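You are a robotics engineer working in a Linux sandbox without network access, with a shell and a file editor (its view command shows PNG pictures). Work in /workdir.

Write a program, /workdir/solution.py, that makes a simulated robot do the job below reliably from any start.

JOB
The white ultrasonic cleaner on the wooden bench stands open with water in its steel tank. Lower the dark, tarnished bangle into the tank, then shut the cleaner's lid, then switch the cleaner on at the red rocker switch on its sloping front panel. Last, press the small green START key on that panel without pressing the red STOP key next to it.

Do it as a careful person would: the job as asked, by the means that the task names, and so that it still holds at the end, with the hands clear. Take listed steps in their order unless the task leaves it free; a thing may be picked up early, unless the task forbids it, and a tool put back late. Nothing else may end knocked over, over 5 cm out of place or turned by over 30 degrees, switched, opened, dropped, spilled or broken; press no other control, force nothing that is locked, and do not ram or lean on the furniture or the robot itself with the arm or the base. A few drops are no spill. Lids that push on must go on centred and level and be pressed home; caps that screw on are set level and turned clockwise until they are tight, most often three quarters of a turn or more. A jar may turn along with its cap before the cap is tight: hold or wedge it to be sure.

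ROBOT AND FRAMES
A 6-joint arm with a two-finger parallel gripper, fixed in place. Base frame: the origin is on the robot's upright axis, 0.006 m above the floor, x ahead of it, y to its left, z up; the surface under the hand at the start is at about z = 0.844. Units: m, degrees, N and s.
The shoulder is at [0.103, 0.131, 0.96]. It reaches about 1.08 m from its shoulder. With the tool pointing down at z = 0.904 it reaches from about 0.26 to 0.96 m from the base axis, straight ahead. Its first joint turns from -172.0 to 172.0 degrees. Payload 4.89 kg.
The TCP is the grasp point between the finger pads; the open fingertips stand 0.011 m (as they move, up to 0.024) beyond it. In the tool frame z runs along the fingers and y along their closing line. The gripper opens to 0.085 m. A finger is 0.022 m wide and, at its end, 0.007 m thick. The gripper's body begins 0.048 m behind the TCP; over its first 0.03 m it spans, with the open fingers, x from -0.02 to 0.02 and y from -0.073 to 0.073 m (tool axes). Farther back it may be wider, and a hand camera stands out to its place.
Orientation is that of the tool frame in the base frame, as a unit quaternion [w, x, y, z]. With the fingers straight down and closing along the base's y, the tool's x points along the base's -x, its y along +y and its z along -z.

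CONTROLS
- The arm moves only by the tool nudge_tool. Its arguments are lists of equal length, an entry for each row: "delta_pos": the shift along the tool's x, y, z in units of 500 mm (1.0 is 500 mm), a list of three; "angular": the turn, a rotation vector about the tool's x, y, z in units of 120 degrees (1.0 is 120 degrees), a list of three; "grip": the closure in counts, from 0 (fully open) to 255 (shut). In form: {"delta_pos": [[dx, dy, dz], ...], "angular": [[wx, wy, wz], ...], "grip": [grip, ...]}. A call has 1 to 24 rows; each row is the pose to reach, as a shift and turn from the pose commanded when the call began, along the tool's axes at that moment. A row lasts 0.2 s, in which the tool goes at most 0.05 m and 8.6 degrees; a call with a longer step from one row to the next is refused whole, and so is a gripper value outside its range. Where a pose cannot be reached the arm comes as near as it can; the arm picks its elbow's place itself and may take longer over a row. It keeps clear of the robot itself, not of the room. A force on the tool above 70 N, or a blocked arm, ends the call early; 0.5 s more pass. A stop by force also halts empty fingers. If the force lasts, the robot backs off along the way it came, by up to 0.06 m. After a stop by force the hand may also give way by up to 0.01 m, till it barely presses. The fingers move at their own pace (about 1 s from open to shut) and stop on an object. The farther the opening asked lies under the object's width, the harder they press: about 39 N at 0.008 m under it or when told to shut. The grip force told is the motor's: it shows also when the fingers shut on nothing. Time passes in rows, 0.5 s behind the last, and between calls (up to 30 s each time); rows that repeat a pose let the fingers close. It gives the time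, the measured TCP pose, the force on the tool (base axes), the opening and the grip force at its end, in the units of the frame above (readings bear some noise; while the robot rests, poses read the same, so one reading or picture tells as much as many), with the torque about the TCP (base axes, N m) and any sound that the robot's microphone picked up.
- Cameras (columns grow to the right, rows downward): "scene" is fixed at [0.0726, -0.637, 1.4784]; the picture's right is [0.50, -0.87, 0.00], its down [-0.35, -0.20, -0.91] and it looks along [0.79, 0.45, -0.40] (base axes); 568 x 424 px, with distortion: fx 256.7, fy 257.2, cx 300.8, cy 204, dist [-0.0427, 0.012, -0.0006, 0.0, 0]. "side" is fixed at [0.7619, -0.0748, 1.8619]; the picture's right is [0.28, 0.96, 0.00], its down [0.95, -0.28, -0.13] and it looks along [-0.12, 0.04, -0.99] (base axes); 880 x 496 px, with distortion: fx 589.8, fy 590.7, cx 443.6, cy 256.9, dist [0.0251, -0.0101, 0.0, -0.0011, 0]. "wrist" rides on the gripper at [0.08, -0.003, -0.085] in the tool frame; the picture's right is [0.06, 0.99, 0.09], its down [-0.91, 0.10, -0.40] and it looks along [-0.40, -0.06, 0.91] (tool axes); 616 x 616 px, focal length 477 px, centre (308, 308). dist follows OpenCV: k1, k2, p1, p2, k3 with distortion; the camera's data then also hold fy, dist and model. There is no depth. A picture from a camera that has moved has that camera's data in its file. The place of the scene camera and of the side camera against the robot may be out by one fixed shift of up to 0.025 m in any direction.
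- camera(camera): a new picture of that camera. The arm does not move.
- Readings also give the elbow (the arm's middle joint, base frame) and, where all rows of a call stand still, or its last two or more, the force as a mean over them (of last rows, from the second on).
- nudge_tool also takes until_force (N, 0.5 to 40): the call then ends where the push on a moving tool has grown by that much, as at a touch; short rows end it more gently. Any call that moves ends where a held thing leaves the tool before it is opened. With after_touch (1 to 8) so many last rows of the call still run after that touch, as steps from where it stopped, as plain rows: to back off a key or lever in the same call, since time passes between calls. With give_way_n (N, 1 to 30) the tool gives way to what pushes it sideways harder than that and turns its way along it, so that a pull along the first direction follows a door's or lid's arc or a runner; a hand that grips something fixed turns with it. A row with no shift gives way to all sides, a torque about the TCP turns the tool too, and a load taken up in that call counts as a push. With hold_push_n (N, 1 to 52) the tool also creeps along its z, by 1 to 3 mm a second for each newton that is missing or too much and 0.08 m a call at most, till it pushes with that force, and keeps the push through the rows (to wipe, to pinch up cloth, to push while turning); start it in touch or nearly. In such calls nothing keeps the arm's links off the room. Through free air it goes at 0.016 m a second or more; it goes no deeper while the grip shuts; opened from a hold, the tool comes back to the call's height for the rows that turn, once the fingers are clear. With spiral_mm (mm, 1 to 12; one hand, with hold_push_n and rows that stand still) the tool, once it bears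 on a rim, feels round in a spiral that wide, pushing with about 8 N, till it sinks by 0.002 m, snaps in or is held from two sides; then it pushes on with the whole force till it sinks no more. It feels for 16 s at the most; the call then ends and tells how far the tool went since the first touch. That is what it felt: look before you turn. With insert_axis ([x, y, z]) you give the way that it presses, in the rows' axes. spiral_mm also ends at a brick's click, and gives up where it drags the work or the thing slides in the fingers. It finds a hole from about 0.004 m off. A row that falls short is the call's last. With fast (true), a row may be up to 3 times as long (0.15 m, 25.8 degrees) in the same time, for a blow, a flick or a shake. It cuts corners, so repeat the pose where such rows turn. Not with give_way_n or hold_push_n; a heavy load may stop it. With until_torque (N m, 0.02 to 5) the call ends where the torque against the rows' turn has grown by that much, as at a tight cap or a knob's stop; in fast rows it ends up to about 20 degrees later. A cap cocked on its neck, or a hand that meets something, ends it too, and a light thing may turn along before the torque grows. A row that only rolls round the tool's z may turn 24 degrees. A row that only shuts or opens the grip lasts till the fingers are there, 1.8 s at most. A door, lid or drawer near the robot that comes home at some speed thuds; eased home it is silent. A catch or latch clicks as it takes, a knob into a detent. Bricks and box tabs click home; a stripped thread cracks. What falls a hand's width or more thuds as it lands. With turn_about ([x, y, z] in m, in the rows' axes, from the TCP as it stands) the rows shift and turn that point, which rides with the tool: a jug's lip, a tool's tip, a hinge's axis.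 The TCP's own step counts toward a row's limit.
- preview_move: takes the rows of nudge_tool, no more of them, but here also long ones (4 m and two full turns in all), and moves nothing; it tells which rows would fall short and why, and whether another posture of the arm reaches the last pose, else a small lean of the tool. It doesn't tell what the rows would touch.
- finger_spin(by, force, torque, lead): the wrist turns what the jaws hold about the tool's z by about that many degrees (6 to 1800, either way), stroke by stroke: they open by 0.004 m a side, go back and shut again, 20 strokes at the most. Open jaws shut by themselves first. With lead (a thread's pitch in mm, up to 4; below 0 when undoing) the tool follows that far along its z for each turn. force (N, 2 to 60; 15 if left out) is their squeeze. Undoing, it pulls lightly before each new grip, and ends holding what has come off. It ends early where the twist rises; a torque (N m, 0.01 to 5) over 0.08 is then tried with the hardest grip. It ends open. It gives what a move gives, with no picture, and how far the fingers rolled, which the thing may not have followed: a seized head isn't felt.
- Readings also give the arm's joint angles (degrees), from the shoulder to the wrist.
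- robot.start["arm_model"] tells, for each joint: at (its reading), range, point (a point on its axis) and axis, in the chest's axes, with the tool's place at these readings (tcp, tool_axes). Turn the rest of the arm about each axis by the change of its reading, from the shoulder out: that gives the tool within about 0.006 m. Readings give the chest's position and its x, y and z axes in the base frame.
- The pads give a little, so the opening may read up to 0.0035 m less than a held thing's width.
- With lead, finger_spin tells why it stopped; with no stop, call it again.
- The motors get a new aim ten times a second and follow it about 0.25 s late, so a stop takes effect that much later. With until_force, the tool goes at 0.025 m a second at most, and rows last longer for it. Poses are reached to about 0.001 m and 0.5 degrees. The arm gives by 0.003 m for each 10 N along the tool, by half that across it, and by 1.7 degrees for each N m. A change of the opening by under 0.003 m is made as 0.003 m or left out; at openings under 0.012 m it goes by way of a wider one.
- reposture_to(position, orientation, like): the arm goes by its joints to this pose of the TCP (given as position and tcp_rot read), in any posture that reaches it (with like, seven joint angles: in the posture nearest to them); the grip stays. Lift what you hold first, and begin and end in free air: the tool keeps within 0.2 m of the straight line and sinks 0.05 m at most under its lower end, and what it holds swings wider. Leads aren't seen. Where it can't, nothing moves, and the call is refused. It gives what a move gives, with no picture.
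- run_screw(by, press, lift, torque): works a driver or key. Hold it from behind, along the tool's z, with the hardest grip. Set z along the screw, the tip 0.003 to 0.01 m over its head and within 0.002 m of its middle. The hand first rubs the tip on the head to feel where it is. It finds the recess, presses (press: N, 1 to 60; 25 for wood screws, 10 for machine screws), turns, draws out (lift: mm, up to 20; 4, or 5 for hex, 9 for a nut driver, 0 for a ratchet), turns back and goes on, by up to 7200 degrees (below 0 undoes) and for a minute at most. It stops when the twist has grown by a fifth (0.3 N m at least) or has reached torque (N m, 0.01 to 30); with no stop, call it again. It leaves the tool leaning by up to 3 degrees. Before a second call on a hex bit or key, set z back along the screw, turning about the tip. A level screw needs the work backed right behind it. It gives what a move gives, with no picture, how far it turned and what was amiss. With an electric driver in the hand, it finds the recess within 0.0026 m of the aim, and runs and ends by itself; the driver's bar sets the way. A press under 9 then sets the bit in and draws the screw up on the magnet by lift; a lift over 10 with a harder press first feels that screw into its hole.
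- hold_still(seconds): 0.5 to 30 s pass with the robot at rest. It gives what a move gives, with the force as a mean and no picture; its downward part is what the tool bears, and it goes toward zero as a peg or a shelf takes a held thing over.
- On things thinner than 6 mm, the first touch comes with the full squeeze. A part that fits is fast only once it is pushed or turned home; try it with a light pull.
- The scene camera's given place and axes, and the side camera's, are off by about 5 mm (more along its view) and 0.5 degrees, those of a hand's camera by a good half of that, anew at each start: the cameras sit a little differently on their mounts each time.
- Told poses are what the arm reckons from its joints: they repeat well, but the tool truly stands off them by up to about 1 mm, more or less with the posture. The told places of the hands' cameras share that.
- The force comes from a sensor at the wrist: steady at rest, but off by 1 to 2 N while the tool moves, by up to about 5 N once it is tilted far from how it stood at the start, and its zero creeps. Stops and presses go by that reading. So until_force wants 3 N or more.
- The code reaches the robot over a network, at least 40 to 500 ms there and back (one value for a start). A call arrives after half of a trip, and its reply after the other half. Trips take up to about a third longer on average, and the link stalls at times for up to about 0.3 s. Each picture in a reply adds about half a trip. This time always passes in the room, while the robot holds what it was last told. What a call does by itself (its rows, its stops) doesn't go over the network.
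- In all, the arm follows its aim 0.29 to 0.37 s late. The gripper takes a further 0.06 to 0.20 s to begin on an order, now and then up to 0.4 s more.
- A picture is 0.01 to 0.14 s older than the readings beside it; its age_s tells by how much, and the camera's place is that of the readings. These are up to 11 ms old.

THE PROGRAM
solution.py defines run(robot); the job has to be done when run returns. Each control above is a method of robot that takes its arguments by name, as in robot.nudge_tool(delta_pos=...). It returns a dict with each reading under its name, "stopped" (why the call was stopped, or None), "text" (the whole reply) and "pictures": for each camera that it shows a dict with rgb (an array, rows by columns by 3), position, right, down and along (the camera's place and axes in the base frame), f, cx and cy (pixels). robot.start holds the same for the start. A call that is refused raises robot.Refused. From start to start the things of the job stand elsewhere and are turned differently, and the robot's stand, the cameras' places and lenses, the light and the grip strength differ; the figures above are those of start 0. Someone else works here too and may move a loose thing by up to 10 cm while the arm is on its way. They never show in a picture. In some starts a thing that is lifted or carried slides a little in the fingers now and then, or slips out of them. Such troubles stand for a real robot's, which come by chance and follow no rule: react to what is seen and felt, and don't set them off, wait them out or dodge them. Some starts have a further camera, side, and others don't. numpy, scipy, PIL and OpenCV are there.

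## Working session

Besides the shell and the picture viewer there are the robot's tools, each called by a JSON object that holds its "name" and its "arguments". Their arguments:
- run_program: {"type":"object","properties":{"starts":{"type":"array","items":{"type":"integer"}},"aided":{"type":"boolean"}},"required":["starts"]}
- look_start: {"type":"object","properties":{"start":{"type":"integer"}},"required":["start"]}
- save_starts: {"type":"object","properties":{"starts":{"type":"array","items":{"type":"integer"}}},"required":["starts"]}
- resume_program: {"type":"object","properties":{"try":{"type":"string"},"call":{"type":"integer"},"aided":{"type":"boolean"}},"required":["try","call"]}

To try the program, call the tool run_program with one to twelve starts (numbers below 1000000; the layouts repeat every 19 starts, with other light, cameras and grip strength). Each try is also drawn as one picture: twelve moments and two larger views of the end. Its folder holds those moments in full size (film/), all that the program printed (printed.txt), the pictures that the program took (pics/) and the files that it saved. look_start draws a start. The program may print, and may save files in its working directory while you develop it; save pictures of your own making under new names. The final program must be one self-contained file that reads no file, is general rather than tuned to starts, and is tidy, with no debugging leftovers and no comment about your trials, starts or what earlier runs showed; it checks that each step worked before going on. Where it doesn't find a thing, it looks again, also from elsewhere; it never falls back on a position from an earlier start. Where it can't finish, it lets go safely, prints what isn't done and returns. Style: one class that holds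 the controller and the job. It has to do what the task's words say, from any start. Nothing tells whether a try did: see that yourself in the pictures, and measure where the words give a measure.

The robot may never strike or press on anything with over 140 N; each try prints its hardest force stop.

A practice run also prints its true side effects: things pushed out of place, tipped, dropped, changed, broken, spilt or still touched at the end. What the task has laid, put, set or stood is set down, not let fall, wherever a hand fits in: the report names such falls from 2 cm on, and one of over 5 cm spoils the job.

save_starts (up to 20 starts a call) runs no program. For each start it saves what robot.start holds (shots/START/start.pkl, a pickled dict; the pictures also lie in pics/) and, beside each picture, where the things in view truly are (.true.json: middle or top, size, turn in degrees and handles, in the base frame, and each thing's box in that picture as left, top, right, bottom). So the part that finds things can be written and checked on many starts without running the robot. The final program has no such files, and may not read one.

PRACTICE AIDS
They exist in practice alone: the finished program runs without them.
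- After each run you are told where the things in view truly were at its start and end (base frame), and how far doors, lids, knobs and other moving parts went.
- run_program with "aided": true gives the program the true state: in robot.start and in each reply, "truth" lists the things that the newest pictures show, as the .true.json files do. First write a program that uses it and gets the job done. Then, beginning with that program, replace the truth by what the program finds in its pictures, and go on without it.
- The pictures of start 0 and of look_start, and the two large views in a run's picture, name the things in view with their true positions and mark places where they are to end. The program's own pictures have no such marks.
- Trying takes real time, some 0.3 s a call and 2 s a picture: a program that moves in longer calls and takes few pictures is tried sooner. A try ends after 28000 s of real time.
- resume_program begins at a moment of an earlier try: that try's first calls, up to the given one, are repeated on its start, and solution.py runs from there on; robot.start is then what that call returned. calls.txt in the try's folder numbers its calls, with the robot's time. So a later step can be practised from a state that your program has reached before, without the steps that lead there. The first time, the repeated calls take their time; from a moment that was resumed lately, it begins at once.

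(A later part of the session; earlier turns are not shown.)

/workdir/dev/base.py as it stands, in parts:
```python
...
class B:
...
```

```bash
cd /workdir; cat > dev/short.sh <<'E'
sed -E "s/err \[[^]]*\] [0-9.]+ //; s/\[-?[0-9.]+, [-0-9., ]+\] (None|stopped)/\1/; s/None \[\]//; s/the force on the tool changed[^]]*got/FORCE/; s/'torque: [^']*'//; s/'size[^y]*//" $1 | grep -v '^ *\[\]$'
E
sh dev/short.sh runs/004_start0/log.txt | sed -n '10,24p;30,42p' | cut -c1-150; echo; sh dev/short.sh runs/004_start6/log.txt | sed -n '8,36p' | cut -c1-190; grep -c thud runs/004*/log.txt | tr '\n' ' '; grep -c click runs/004*/log.txt | tr '\n' ' '; grep -l leant runs/004*/log.txt; for d in runs/004*; do grep -o "'tilt': [0-9]*" $d/log.txt | tr '\n' ' '; echo -n '|'; done
python3 - <<'E'
import pickle,glob
T={}
for f in glob.glob('/workdir/runs/004*/data.pkl'):
    for d in pickle.load(open(f,'rb')): T.update(d['T'])
print({k:v.get('size') for k,v in T.items() if 'size' in v})
print([(d['tag'],d['T']['bangle']['centre']) for d in pickle.load(open('/workdir/runs/004_start6/data.pkl','rb'))][5:16])
E
```

```text
t=21.9 loc [ 0.2752 -0.0663 -0.0238] F [-0.5465  0.3183  0.8   ] w 0.0851 stopped in row 15: FORCE []
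t=22.9 loc [ 0.2749 -0.0664 -0.0171] F [-1.4684  0.3063 -0.6   ] w 0.0851 
grip 255 0.0694 38.2 [ 0.2749 -0.0663 -0.0166] [-1.6936  0.1081 -0.1   ] None
t=28.9 loc [-0.      0.0009  0.049 ] F [-2.7116  0.8108  1.    ] w 0.0694 
t=32.5 loc [0.0004 0.0005 0.0262] F [-3.0959  0.3393 -0.1   ] w 0.0694 stopped in row 15: FORCE []
     [, "stopped in row 15: FORCE"]
{'name': 'bangle', 'centre': [0.716, 0.031, 0.897], yaw': -46.0, 'tilt': 13, 'foot_top_z': [0.879, 0.914]}
t=35.1 loc [0.0002 0.0001 0.0188] F [-3.3512  0.7807  1.3   ] w 0.0694 stopped in row 8: FORCE []
     [, "stopped in row 8: FORCE"]
{'name': 'bangle', 'centre': [0.716, 0.031, 0.889], yaw': -47.0, 'tilt': 4, 'foot_top_z': [0.877, 0.901]}
grip 0 0.0851 0.1 [0.0004 0.     0.0188] [-3.0599  0.9039  0.7   ] None
t=38.0 loc [ 0.02   -0.0004  0.1253] F [-2.9728  0.048   0.5   ] w 0.0851 
{'name': 'bangle', 'centre': [0.716, 0.031, 0.887], yaw': -48.0, 'tilt': 0, 'foot_top_z': [0.878, 0.896]}
t=39.7 loc [-0.0002  0.0005  0.1497] F [ 0.0571 -0.2162 -0.2   ] w 0.0851 
t=41.5 loc [0.0304 0.0003 0.2994] F [-0.3874  0.5916  0.4   ] w 0.0851 
     [, "stopped in row 17: FORCE"]
t=59.8 loc [ 0.0542 -0.0801  0.1868] F [-0.6606  0.7507  0.5   ] w 0.0 
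t=63.2 loc [ 0.1299 -0.0398  0.1593] F [-1.093   0.6366  0.3   ] w 0.0 
t=64.8 loc [ 0.1285 -0.0919  0.0588] F [-0.4054  0.3093  0.5   ] w 0.0 
t=68.5 loc [ 0.1207 -0.092   0.0422] F [-0.3784  0.7327  0.6   ] w 0.0 stopped in row 15: FORCE []
     [, 'heard: click', "stopped in row 15: FORCE"]
t=70.1 loc [ 0.131  -0.0391  0.1595] F [-0.4324 -0.1141 -0.5   ] w 0.0 
t=71.9 loc [ 0.1553 -0.0475  0.0409] F [-0.1411  0.009   0.3   ] w 0.0 
t=75.6 loc [ 0.1475 -0.0484  0.0265] F [1.2312 0.4174 3.2   ] w 0.0 stopped in row 15: FORCE []
     [, 'heard: click', "stopped in row 15: FORCE"]
t=77.1 loc [ 0.1309 -0.0396  0.1584] F [-0.0661  0.0751  0.3   ] w 0.0 

t=21.2 loc [ 0.2444 -0.0702  0.0454] F [0.4095 0.1798 0.5   ] w 0.0852 
t=23.6 loc [ 0.2449 -0.0702  0.025 ] F [0.1149 0.2946 0.4   ] w 0.0852 
t=27.4 loc [ 0.2448 -0.0701 -0.0244] F [0.3965 0.3206 0.5   ] w 0.0852 stopped in row 14: FORCE []
t=28.6 loc [ 0.2448 -0.0703 -0.0171] F [ 0.0769 -0.0639 -0.2   ] w 0.0852 
grip 255 0.0084 37.0 [ 0.2449 -0.0716 -0.0108] [ 0.0819 -3.969  11.7   ] None
t=35.0 loc [-0.0001  0.0023  0.0453] F [0.4225 0.039  0.4   ] w 0.0084 
grip 0 0.0852 0.2 [-0.0001  0.0022  0.0442] [0.5373 0.3336 0.6   ] None
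t=38.8 loc [-0.0001  0.0023  0.1254] F [-0.1408 -0.013   0.4   ] w 0.0852 
t=40.7 loc [ 0.1216 -0.0201  0.2182] F [ 0.1918  0.2307 -0.3   ] w 0.0852 
t=43.1 loc [-0.0129  0.0295  0.1586] F [0.4734 0.2567 0.2   ] w 0.0852 
t=45.6 loc [-0.0114  0.0298  0.0792] F [0.1918 0.2307 0.7   ] w 0.0852 
t=47.8 loc [-0.0124  0.0298  0.0591] F [0.3326 0.2437 0.1   ] w 0.0852 
t=50.8 loc [-0.0084  0.0314  0.032 ] F [-0.3715  0.1788 -0.5   ] w 0.0852 stopped in row 11: the arm was blocked (forearm on something outside); the commanded pose is now the measured one []
t=52.1 loc [-0.0085  0.0311  0.0378] F [-0.013   0.1408 -0.2   ] w 0.0852 
grip 255 0.0 30.0 [-0.0088  0.0309  0.0409] [-0.6782 -0.3466  5.6   ] None
t=57.6 loc [0.0001 0.0002 0.0469] F [0.4864 0.1159 1.2   ] w 0.0 
     [, 'hardest press of base, trunk or arm so far: 76 N', 'stops so far: 1']
grip 0 0.0852 0.0 [-0.0001  0.0002  0.0472] [ 0.5124 -0.1658  1.    ] None
t=61.6 loc [ 0.0006 -0.      0.1265] F [ 0.794  -0.1398  0.3   ] w 0.0848 
t=63.4 loc [ 0.1205 -0.0204  0.2201] F [ 0.0769 -0.0639 -0.4   ] w 0.0848 
t=65.8 loc [-0.0127  0.0032  0.1583] F [ 0.2557  0.3076 -0.1   ] w 0.0848 
t=68.2 loc [-0.0122  0.0022  0.0794] F [-0.0519  0.5633  0.1   ] w 0.0848 
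t=70.5 loc [-0.0124  0.0023  0.0593] F [-0.026   0.2816  0.3   ] w 0.0848 
t=74.4 loc [-0.0102  0.0046  0.0429] F [ 0.5503  0.1928 -0.3   ] w 0.0852 stopped in row 11: the arm was blocked (forearm on something outside); the commanded pose is now the measured one []
t=75.5 loc [-0.01    0.0048  0.0501] F [ 0.1788  0.3715 -0.3   ] w 0.0852 
grip 255 0.0 29.3 [-0.01    0.0048  0.05  ] [-0.039   0.4225 -0.5   ] None
t=81.1 loc [-0.0002  0.0001  0.0499] F [0.5373 0.3336 0.7   ] w 0.0 
     [, 'hardest press of base, trunk or arm so far: 78 N', 'stops so far: 2']
grip 0 0.0852 0.0 [-0.0004  0.      0.0501] [0.4095 0.1798 0.7   ] None
runs/004_start0/log.txt:0 runs/004_start1/log.txt:0 runs/004_start11/log.txt:0 runs/004_start12/log.txt:0 runs/004_start15/log.txt:0 runs/004_start18/log.txt:0 runs/004_start2/log.txt:0 runs/004_start3/log.txt:0 runs/004_start4/log.txt:0 runs/004_start6/log.txt:0 runs/004_start7/log.txt:0 runs/004_start8/log.txt:0 runs/004_start0/log.txt:2 runs/004_start1/log.txt:2 runs/004_start11/log.txt:2 runs/004_start12/log.txt:2 runs/004_start15/log.txt:2 runs/004_start18/log.txt:2 runs/004_start2/log.txt:2 runs/004_start3/log.txt:2 runs/004_start4/log.txt:2 runs/004_start6/log.txt:2 runs/004_start7/log.txt:2 runs/004_start8/log.txt:2 'tilt': 13 'tilt': 4 'tilt': 0 |'tilt': 17 'tilt': 4 'tilt': 0 |'tilt': 7 'tilt': 2 'tilt': 0 |'tilt': 3 'tilt': 3 'tilt': 0 |'tilt': 7 'tilt': 4 'tilt': 0 |'tilt': 17 'tilt': 3 'tilt': 0 |'tilt': 16 'tilt': 5 'tilt': 0 |'tilt': 16 'tilt': 4 'tilt': 0 |'tilt': 4 'tilt': 3 'tilt': 0 |'tilt': 0 |'tilt': 3 'tilt': 3 'tilt': 0 |'tilt': 17 'tilt': 3 'tilt': 0 |{'bangle': [0.07, 0.07, 0.018], 'cleaner tank': [0.18, 0.104], 'water jug': [0.148, 0.099, 0.15], 'pricing gun': [0.04, 0.134, 0.045], 'brooch box': [0.07, 0.07, 0.04], 'jewellery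 tray': [0.19, 0.11, 0.016], 'wallet': [0.11, 0.085, 0.012], 'bag sealer': [0.33, 0.241, 0.075]}
[('hi', [0.735, -0.308, 0.855]), ('hover', [0.735, -0.308, 0.855]), ('grip', [0.758, -0.289, 0.855]), ('lost', [0.648, -0.047, 0.889]), ('hi', [0.648, -0.047, 0.889]), ('hover', [0.648, -0.047, 0.889]), ('grip', [0.627, -0.064, 0.889]), ('lost', [0.627, -0.064, 0.889]), ('hi', [0.627, -0.064, 0.889]), ('hover', [0.627, -0.064, 0.889]), ('grip', [0.627, -0.064, 0.889])]
```

```bash
cd /workdir; mkdir -p data; for d in runs/004*; do cp $d/data.pkl data/$(basename $d).pkl; done; cat > dev/lib.py <<'E'
import pickle,glob,numpy as np,cv2
np.set_printoptions(precision=4,suppress=True,linewidth=200)
def load(pat='004*'):
    return {f.split('/')[-1][:-4]:pickle.load(open(f,'rb')) for f in sorted(glob.glob(f'/workdir/data/{pat}.pkl'))}
LOC={'ultrasonic cleaner lid':('pivot',(-0.0837,0,0.0798)),'cleaner tank':('top',(0,0,0)),'ultrasonic cleaner start key':('handles',(0.1392,-0.048,0.0043)),'ultrasonic cleaner stop key':('handles',(0.1392,-0.004,0.0043)),'ultrasonic cleaner power switch':('handles',(0.1257,-0.092,0.0136))}
def frame(T):
    A=np.array([v[1] for v in LOC.values()]);B=np.array([np.ravel(T[k][v[0]]) for k,v in LOC.items()])
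    a,b=A-A.mean(0),B-B.mean(0);yaw=np.arctan2((a[:,0]*b[:,1]-a[:,1]*b[:,0]).sum(),(a[:,:2]*b[:,:2]).sum())
    C=np.array([[np.cos(yaw),-np.sin(yaw),0],[np.sin(yaw),np.cos(yaw),0],[0,0,1]])
    return B.mean(0)-C@A.mean(0),C,yaw
def proj(pic,P):
    d=np.asarray(P)-pic['position'];z=d@pic['along']
    return np.stack([pic['cx']+pic['f']*(d@pic['right'])/z,pic['cy']+pic['f']*(d@pic['down'])/z],-1)-0.5
def samp(pic,P):
    uv=proj(pic,P).astype(np.float32);return cv2.remap(pic['rgb'],uv[...,0],uv[...,1],cv2.INTER_LINEAR)
def grid(ims,n):
    ims=list(ims)
    while len(ims)%n: ims.append(np.zeros_like(ims[0]))
    return np.vstack([np.hstack(ims[i:i+n]) for i in range(0,len(ims),n)])
def save(name,im): cv2.imwrite('/workdir/viz/'+name,im[...,::-1] if im.ndim==3 else im,[1,90])
E
cd dev; python3 - <<'E'
from lib import *
D=load();ims=[]
n=np.array([np.sin(np.radians(25)),0,np.cos(np.radians(25))]);dn=np.array([n[2],0,-n[0]])
for k,L in D.items():
    o,C,yaw=frame(L[1]['T'])
    tag={0:'survey',1:'c',2:'run',3:'a'}[len(ims)%4] if len(ims)<8 else ['c','on','b','run'][len(ims)%4]
    d=[x for x in L if x['tag']==tag][0]
    s,y=np.mgrid[-0.07:0.05:0.0005,-0.14:0.14:0.0005]
    P=np.array([0.1392,0,0.0043])-0.005*n+s[...,None]*dn+y[...,None]*np.array([0,1,0])
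    im=samp(d['pic'],o+P@C.T)
    for yy in (-0.048,-0.004): cv2.drawMarker(im,(int((yy+0.14)/0.0005),140),(0,0,255),0,8)
    cv2.putText(im,k+tag,(3,14),0,0.5,(0,0,255));ims.append(im)
save('a.jpg',grid(ims,3))
E
```

```text
(no output)
```

View /workdir/viz/a.jpg

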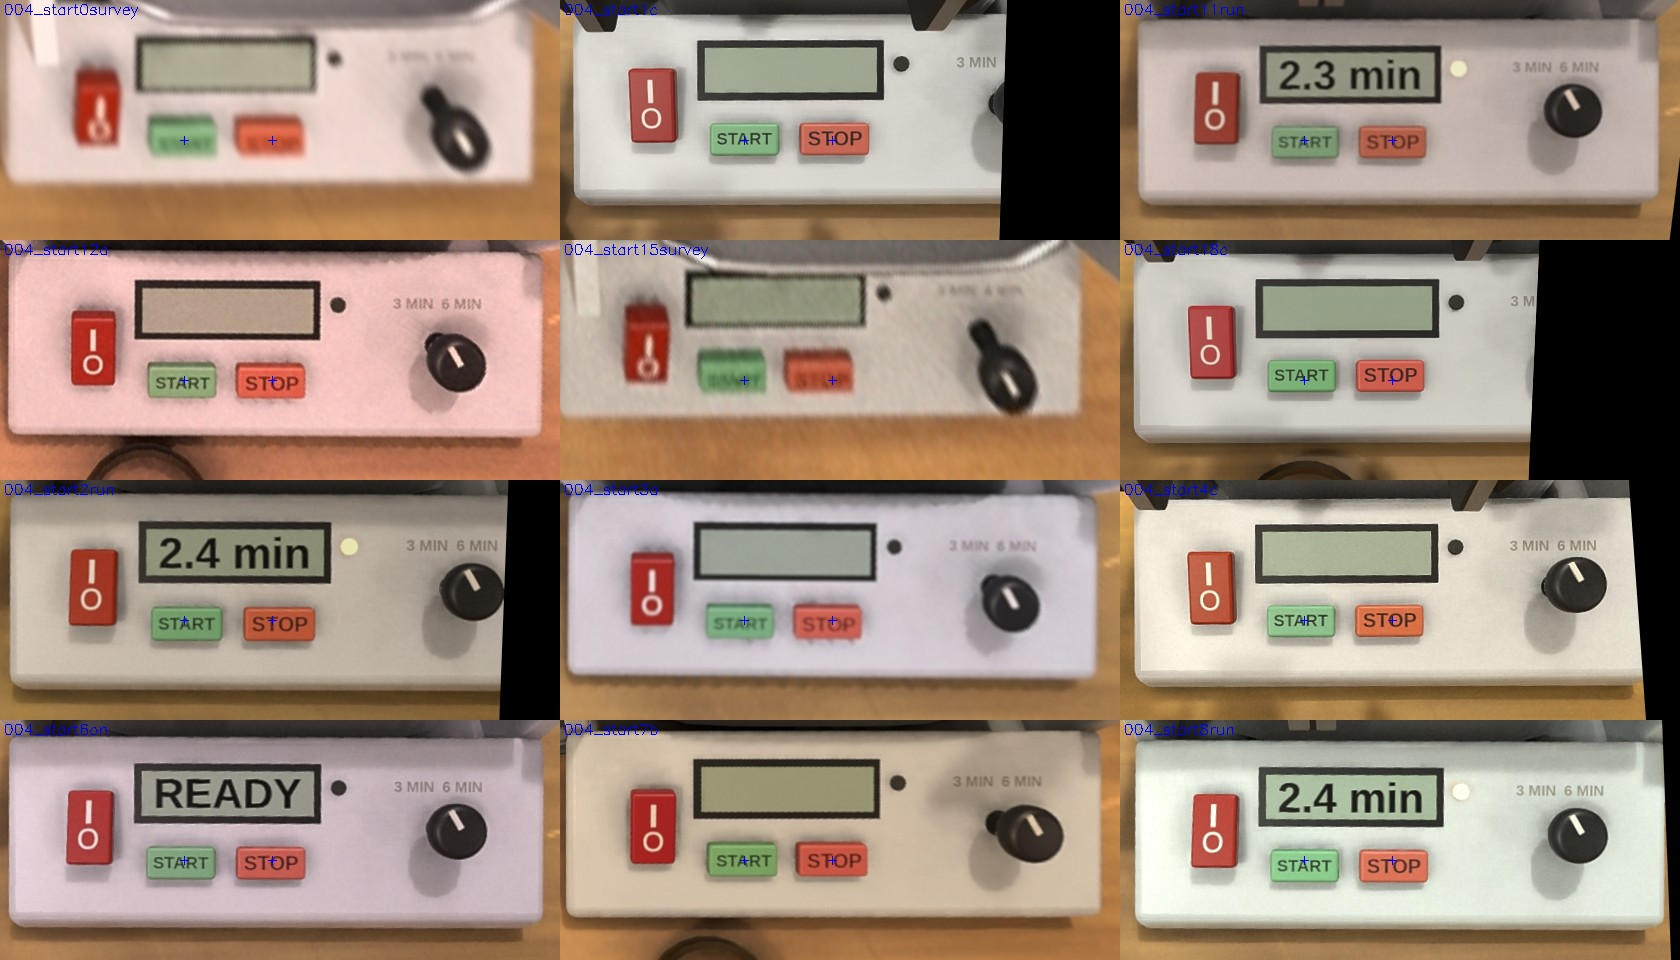

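```bash
cd /workdir/dev; cat > p1_head.py <<'E'
"""Put the bangle into the ultrasonic cleaner, shut the lid, switch on and press START.

All places are found with the wrist camera. The cleaner's frame has its origin in the
middle of the tank's floor, x toward the control panel, y along the hinge and z up.
Lengths are in metres, angles in degrees, forces in newtons.
"""
import cv2
import numpy as np
from scipy.optimize import least_squares
from scipy.spatial.transform import Rotation

UP = np.array([0.0, 0.0, 1.0])
SIDE = np.array([0.0, 1.0, 0.0])

# The cleaner's shape, in its own frame.
BENCH = -0.0345
PANEL_OUT = np.array([np.sin(np.radians(25)), 0.0, np.cos(np.radians(25))])
PANEL_DOWN = np.cross(SIDE, PANEL_OUT)
MARKS = {  # middle; size down the slope and across it
    "start": (np.array([0.1381, -0.048, 0.0020]), (0.016, 0.034)),
    "stop": (np.array([0.1381, -0.004, 0.0020]), (0.016, 0.034)),
    "rocker": (np.array([0.1243, -0.092, 0.0105]), (0.036, 0.022)),
    "display": (np.array([0.1065, -0.025, 0.0145]), (0.029, 0.092)),
    "lamp": (np.array([0.1047, 0.029, 0.0155]), (0.008, 0.008)),
}
E
cat > p2_geom.py <<'E'


# ---------------------------------------------------------------- geometry and pictures

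def unit(v):
    return v / np.maximum(np.linalg.norm(v, axis=-1, keepdims=True), 1e-9)


def turn(axis, degrees):
    return Rotation.from_rotvec(np.asarray(axis, float) * degrees, degrees=True).as_matrix()


def make_view(picture):
    """A pinhole view with logarithmic colours, in which shade only adds a constant."""
    rgb = cv2.GaussianBlur(np.asarray(picture["rgb"], np.float32), (0, 0), 0.8)
    log = np.log(rgb + 8)
    return {"eye": np.array(picture["position"], float),
            "axes": np.array([picture[k] for k in ("right", "down", "along")], float),
            "f": picture["f"], "centre": np.array([picture["cx"], picture["cy"]]) - 0.5,
            "light": np.log(rgb.mean(2) + 8),
            "green": log[..., 1] - log[..., 0],
            "blue": log[..., 2] - log[..., 0]}


def in_frame(view, fit):
    """The view in the cleaner's frame.

    A fit holds the cleaner's x, y, z and heading in the base frame, and then the shift
    and the turn by which the camera sits off its told place on the hand.
    """
    frame = turn(UP, fit[3])
    return dict(view, eye=(view["eye"] + fit[4:7] @ view["axes"] - fit[:3]) @ frame,
                axes=turn(fit[7:10], 1) @ view["axes"] @ frame)


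def project(view, points):
    local = (points - view["eye"]) @ view["axes"].T
    return view["centre"] + view["f"] * local[..., :2] / np.maximum(local[..., 2:], 1e-4)


def on_level(view, pixel, z):
    ray = np.append((pixel - view["centre"]) / view["f"], 1) @ view["axes"]
    return view["eye"] + ray * (z - view["eye"][2]) / min(ray[2], -1e-3)


def sample(image, pixels):
    """The image's values at these pixels, NaN outside of it."""
    flat = np.clip(pixels, -9, 9999).reshape(-1, 2).astype(np.float32)
    padded = np.pad(flat, ((0, -len(flat) % 1024), (0, 0))).reshape(-1, 1024, 2)
    values = cv2.remap(image, padded, None, cv2.INTER_LINEAR, borderValue=float("nan"))
    return values.ravel()[:len(flat)].reshape(pixels.shape[:-1])


def blobs(mask, least):
    _, _, stats, middles = cv2.connectedComponentsWithStats(mask.astype(np.uint8))
    return [(m, s[cv2.CC_STAT_AREA]) for m, s in zip(middles[1:], stats[1:])
            if s[cv2.CC_STAT_AREA] >= least]


# ---------------------------------------------------------------- seeing the cleaner

def panel_grid(half_down, half_across, cell):
    rows, columns = round(half_down / cell), round(half_across / cell)
    return np.mgrid[-rows:rows + 1, -columns:columns + 1] * cell


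def panel_patch(view, channel, middle, grid):
    points = middle + grid[0][..., None] * PANEL_DOWN + grid[1][..., None] * SIDE
    return sample(view[channel], project(view, points))


def match_mark(view, name, search):
    """The pixel of a mark of the panel near where it is expected, and the match's quality."""
    cell, border = 0.0004, 0.003
    middle, (deep, wide) = MARKS[name]
    down, across = panel_grid(deep / 2 + border, wide / 2 + border, cell)
    inset = np.minimum(deep / 2 - abs(down), wide / 2 - abs(across))
    if name == "lamp":
        inset = deep / 2 - np.hypot(down, across)
    shape = (inset > 0) & (inset < (0.003 if name == "display" else 1))
    template = cv2.GaussianBlur(np.float32(shape if name == "start" else ~shape), (0, 0), 1.5)
    patch = panel_patch(view, "light" if name in ("display", "lamp") else "green", middle,
                        panel_grid(deep / 2 + border + search, wide / 2 + border + search, cell))
    if np.isnan(patch).any():
        return None, 0.0
    match = cv2.matchTemplate(patch, template, cv2.TM_CCOEFF_NORMED)
    peak = np.unravel_index(match.argmax(), match.shape)
    shift = (np.array(peak) - (np.array(match.shape) - 1) / 2) * cell
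    return project(view, middle + shift[0] * PANEL_DOWN + shift[1] * SIDE), match.max()


def find_marks(view, search):
    matches = {name: match_mark(view, name, search) for name in MARKS}
    return {name: pixel for name, (pixel, quality) in matches.items() if quality > 0.6}


def fit_cleaner(sightings, guess):
    """Fit the cleaner's pose and the camera's mount to the marks; also the misfit in pixels."""
    mount_spread = np.array([0.003, 0.003, 0.004, 0.3, 0.3, 0.3])

    def misses(fit):
        out = []
        for view, marks in sightings:
            points = np.array([MARKS[name][0] for name in marks])
            out.append(project(in_frame(view, fit), points) - list(marks.values()))
        return np.concatenate(out).ravel()

    def residuals(fit):
        return np.concatenate([misses(fit) / 0.6, fit[4:] / mount_spread,
                               [(fit[2] - guess[2]) / 0.02]])

    fit = least_squares(residuals, guess, loss="soft_l1", f_scale=2.0, x_scale="jac").x
    return fit, np.abs(misses(fit)).mean()


def spot_cleaner(view, level):
    """Search a whole view for the panel: a green key with a red key at its side."""
    span = view["f"] / abs(view["eye"][2] - level)
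    small = np.clip(view["green"] * 80 + 160, 0, 255).astype(np.uint8)
    tint = (small - cv2.medianBlur(small, int(0.03 * span) * 2 + 1).astype(np.float32)) / 80
    least, most = 0.00008 * span ** 2, 0.0012 * span ** 2
    greens, reds = ([on_level(view, middle, level) for middle, area in blobs(mask, least)
                     if area < most] for mask in (tint > 0.17, tint < -0.25))
    found = []
    for green in greens:
        for red in reds:
            step = red - green
            if not 0.034 < np.linalg.norm(step) < 0.054:
                continue
            heading = np.degrees(np.arctan2(-step[0], step[1]))
            origin = green - turn(UP, heading) @ MARKS["start"][0]
            fit = np.concatenate([origin, [heading], np.zeros(6)])
            for search, needed in ((0.010, 3), (0.005, 4)):
                marks = find_marks(in_frame(view, fit), search)
                if len(marks) < needed:
                    break
                fit, misfit = fit_cleaner([(view, marks)], fit)
            else:
                if misfit < 1.5:
                    found.append((misfit - len(marks), fit))
    return min(found, key=lambda item: item[0])[1] if found else None
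E
cat > t1.py <<'E'
from lib import *
exec(open('p1_head.py').read()+open('p2_geom.py').read())
import time
D=load();S={}
for k,L in D.items():
    o,C,yaw=frame(L[1]['T']);tr=np.r_[o,np.degrees(yaw),np.zeros(6)]
    out=[]
    for d in L[:5]:
        v=make_view(d['pic']);f=spot_cleaner(v,0.885)
        out.append('--' if f is None else '%.0f/%.1f'%(1000*np.linalg.norm(f[:3]-o),f[3]-tr[3]))
    sg=[]
    for d in L:
        if d['tag'] in('survey','a','b','c','d','hi','off'):
            v=make_view(d['pic']);m=find_marks(in_frame(v,tr),0.009)
            if m: sg.append((v,m))
    q=[np.round([match_mark(in_frame(v,tr),n,0.009)[1] for n in MARKS],2) for v,m in sg[:5]]
    f,mis=fit_cleaner(sg[:5],tr);S[k]=(sg,f,tr)
    print(k,out,np.min(q,0),'fit',np.round(1000*C.T@(f[:3]-o),1),round(f[3]-tr[3],2),np.round(f[4:7]*1000,1),np.round(f[7:],2),round(mis,2))
for s in range(19):
    d=pickle.load(open(f'../shots/{s}/start.pkl','rb'));print(s,spot_cleaner(make_view(d['pictures']['wrist']),0.885) is not None,end='; ')
names=list(MARKS)
def res(x):
    P=dict(zip(names,x[:15].reshape(5,3)));r=[]
    for i,(sg,f,tr) in enumerate(S.values()):
        f=x[15+10*i:25+10*i]
        for v,m in sg: r.append((project(in_frame(v,f),np.array([P[n] for n in m]))-list(m.values())).ravel()/0.6)
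        r.append((f-tr)/[.0005,.0005,.0005,.15,.003,.003,.004,.3,.3,.3])
    return np.concatenate(r)
x=least_squares(res,np.r_[np.ravel([MARKS[n][0] for n in names]),np.ravel([s[1] for s in S.values()])],loss='soft_l1',x_scale='jac',max_nfev=15)
print();print(x.x[:15].reshape(5,3),np.abs(x.fun).mean())
E
python3 t1.py
```

```text
004_start0 ['4/-0.3', '3/0.1', '5/-0.0', '4/-0.4', '2/-0.4'] [0.88 0.89 0.78 0.55 0.94] fit [-0.6  0.1 -2.2] 0.03 [-0.  -3.1 -2.1] [0.39 0.14 0.17] 0.47
004_start1 ['5/0.0', '3/0.3', '2/0.5', '3/0.1', '5/0.2'] [0.87 0.88 0.79 0.77 0.95] fit [-0.4 -0.4  1.8] 0.2 [1.1 0.1 0.5] [-0.1   0.31 -0.02] 0.48
004_start11 ['3/-0.3', '3/0.1', '5/0.2', '4/-0.3', '3/-0.1'] [0.87 0.88 0.78 0.59 0.94] fit [-0.1  0.1 -4.3] -0.18 [ 0.6 -0.6 -0.2] [ 0.03  0.06 -0.17] 0.45
004_start12 ['4/-0.4', '3/-0.3', '3/-0.3', '3/-0.6', '5/-0.3'] [0.87 0.84 0.78 0.79 0.96] fit [-0.2 -0.4  1.6] -0.04 [0.8 0.8 1.5] [0.14 0.07 0.27] 0.5
004_start15 ['--', '5/-0.2', '5/-0.0', '3/-0.1', '2/-0.1'] [0.84 0.86 0.8  0.51 0.94] fit [-1.3 -0.6 -3. ] 0.01 [-0.8 -0.1 -0. ] [ 0.39 -0.25  0.03] 0.49
004_start18 ['3/-0.0', '3/0.3', '3/0.1', '3/-0.1', '3/0.1'] [0.88 0.88 0.   0.74 0.95] fit [0.2 0.  1.4] 0.06 [-0.8 -2.9 -2.7] [0.24 0.12 0.03] 0.47
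004_start2 ['--', '12/-0.1', '10/-0.3', '10/-0.4', '12/-0.3'] [0.87 0.87 0.72 0.68 0.94] fit [ 0.  -0.1  9.7] 0.02 [2.  3.5 1.3] [0.02 0.02 0.25] 0.6
004_start3 ['3/-0.6', '2/-0.4', '3/-0.3', '4/-0.6', '4/-0.3'] [0.89 0.9  0.79 0.65 0.94] fit [ 0.1  1.2 -2.9] -0.29 [0.9 1.3 1.2] [ 0.13 -0.16  0.11] 0.4
004_start4 ['3/0.1', '2/0.2', '3/0.3', '3/0.1', '2/0.1'] [0.89 0.9  0.81 0.8  0.96] fit [-0.9 -0.2 -1.1] 0.11 [-1.6  0.1  0. ] [ 0.01 -0.02 -0.09] 0.44
004_start6 ['7/-0.3', '6/-0.1', '4/-0.0', '3/-0.5', '5/-0.1'] [0.87 0.87 0.8  0.73 0.95] fit [0.1 0.2 4.2] -0.14 [ 0.7  1.4 -0.2] [0.09 0.45 0.01] 0.49
004_start7 ['7/-0.2', '7/-0.0', '5/0.1', '5/-0.1', '5/-0.1'] [0.87 0.87 0.77 0.73 0.95] fit [-0.9  0.4  2.7] 0.12 [-0.3  2.7  2.4] [0.02 0.07 0.06] 0.46
004_start8 ['5/-0.5', '4/-0.1', '2/-0.2', '2/-0.4', '3/-0.2'] [0.9  0.9  0.81 0.8  0.96] fit [-0.5  1.1 -0. ] -0.17 [0.  1.4 0.8] [0.22 0.16 0.04] 0.53
0 False; 1 False; 2 False; 3 False; 4 False; 5 False; 6 False; 7 False; 8 False; 9 False; 10 False; 11 True; 12 False; 13 True; 14 False; 15 False; 16 False; 17 False; 18 False; 
[[ 0.1378 -0.048   0.0009]
 [ 0.1378 -0.0039  0.0007]
 [ 0.1237 -0.092   0.0101]
 [ 0.1062 -0.0251  0.0135]
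 [ 0.1035  0.0299  0.0148]] 0.4523155239122623
```

```bash
cd /workdir/dev; python3 - <<'E'
import re
s=open('p1_head.py').read()
for a,b in (("0.1381, -0.048, 0.0020","0.1378, -0.048, 0.0010"),("0.1381, -0.004, 0.0020","0.1378, -0.004, 0.0010"),("0.1243, -0.092, 0.0105","0.1237, -0.092, 0.0103"),("0.1065, -0.025, 0.0145","0.1062, -0.025, 0.0137"),("0.1047, 0.029, 0.0155","0.1035, 0.030, 0.0150")): s=s.replace(a,b)
open('p1_head.py','w').write(s)
E
cat > t2.py <<'E'
from lib import *
exec(open('p1_head.py').read()+open('p2_geom.py').read())
D=load();ims=[]
def rr(a,b,r,z):
    t=np.radians(np.arange(0,361,6)+1);return np.c_[np.sign(np.cos(t))*(a-r)+r*np.cos(t),np.sign(np.sin(t))*(b-r)+r*np.sin(t),np.full(len(t),z)]
for k,tags in (('004_start4',('a','b','d')),('004_start8',('survey','lid','shut'))):
    L=D[k];o,C,yaw=frame(L[1]['T']);tr=np.r_[o,np.degrees(yaw),np.zeros(6)]
    sg=[(v,find_marks(in_frame(v,tr),0.009)) for v in [make_view(d['pic']) for d in L[:5]]];f,_=fit_cleaner(sg,tr)
    for d in L:
        if d['tag'] not in tags: continue
        v=in_frame(make_view(d['pic']),f);im=d['pic']['rgb'].copy()
        a=np.radians(d['T']['ultrasonic cleaner lid']['now']);u=np.array([np.cos(a),0,np.sin(a)]);n=np.array([-u[2],0,u[0]]);pv=np.array([-0.0837,0,0.0798])
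        lines=[rr(0.058,0.096,0.03,0.072),np.array([[0.08,-.12,.026],[0.08,-.12,.078],[-.08,-.12,.078],[-.08,.12,.078],[.08,.12,.078],[.08,.12,.026]]),np.array([[.082,-.13,.0245],[.166,-.13,-.0145],[.166,.13,-.0145],[.082,.13,.0245],[.082,-.13,.0245]]),
         np.array([pv-.12*SIDE,pv-.12*SIDE+.163*u,pv+.12*SIDE+.163*u,pv+.12*SIDE]),np.array([pv+.13*u-.035*SIDE,pv+.13*u-.035*SIDE+.031*n,pv+.13*u+.035*SIDE+.031*n,pv+.13*u+.035*SIDE])]
        for l in lines: cv2.polylines(im,[np.int32(project(v,l)*16)],False,(255,0,255),1,cv2.LINE_AA,4)
        ims.append(im)
save('a.jpg',grid(ims,3))
for s in (0,4,11): print(pickle.load(open(f'../shots/{s}/start.pkl','rb'))['arm_model']['point'][0])
E
python3 t2.py
```

```text
[0.06, 0.0, 0.0]
[0.06, 0.0, 0.0]
[0.06, 0.0, 0.0]
```

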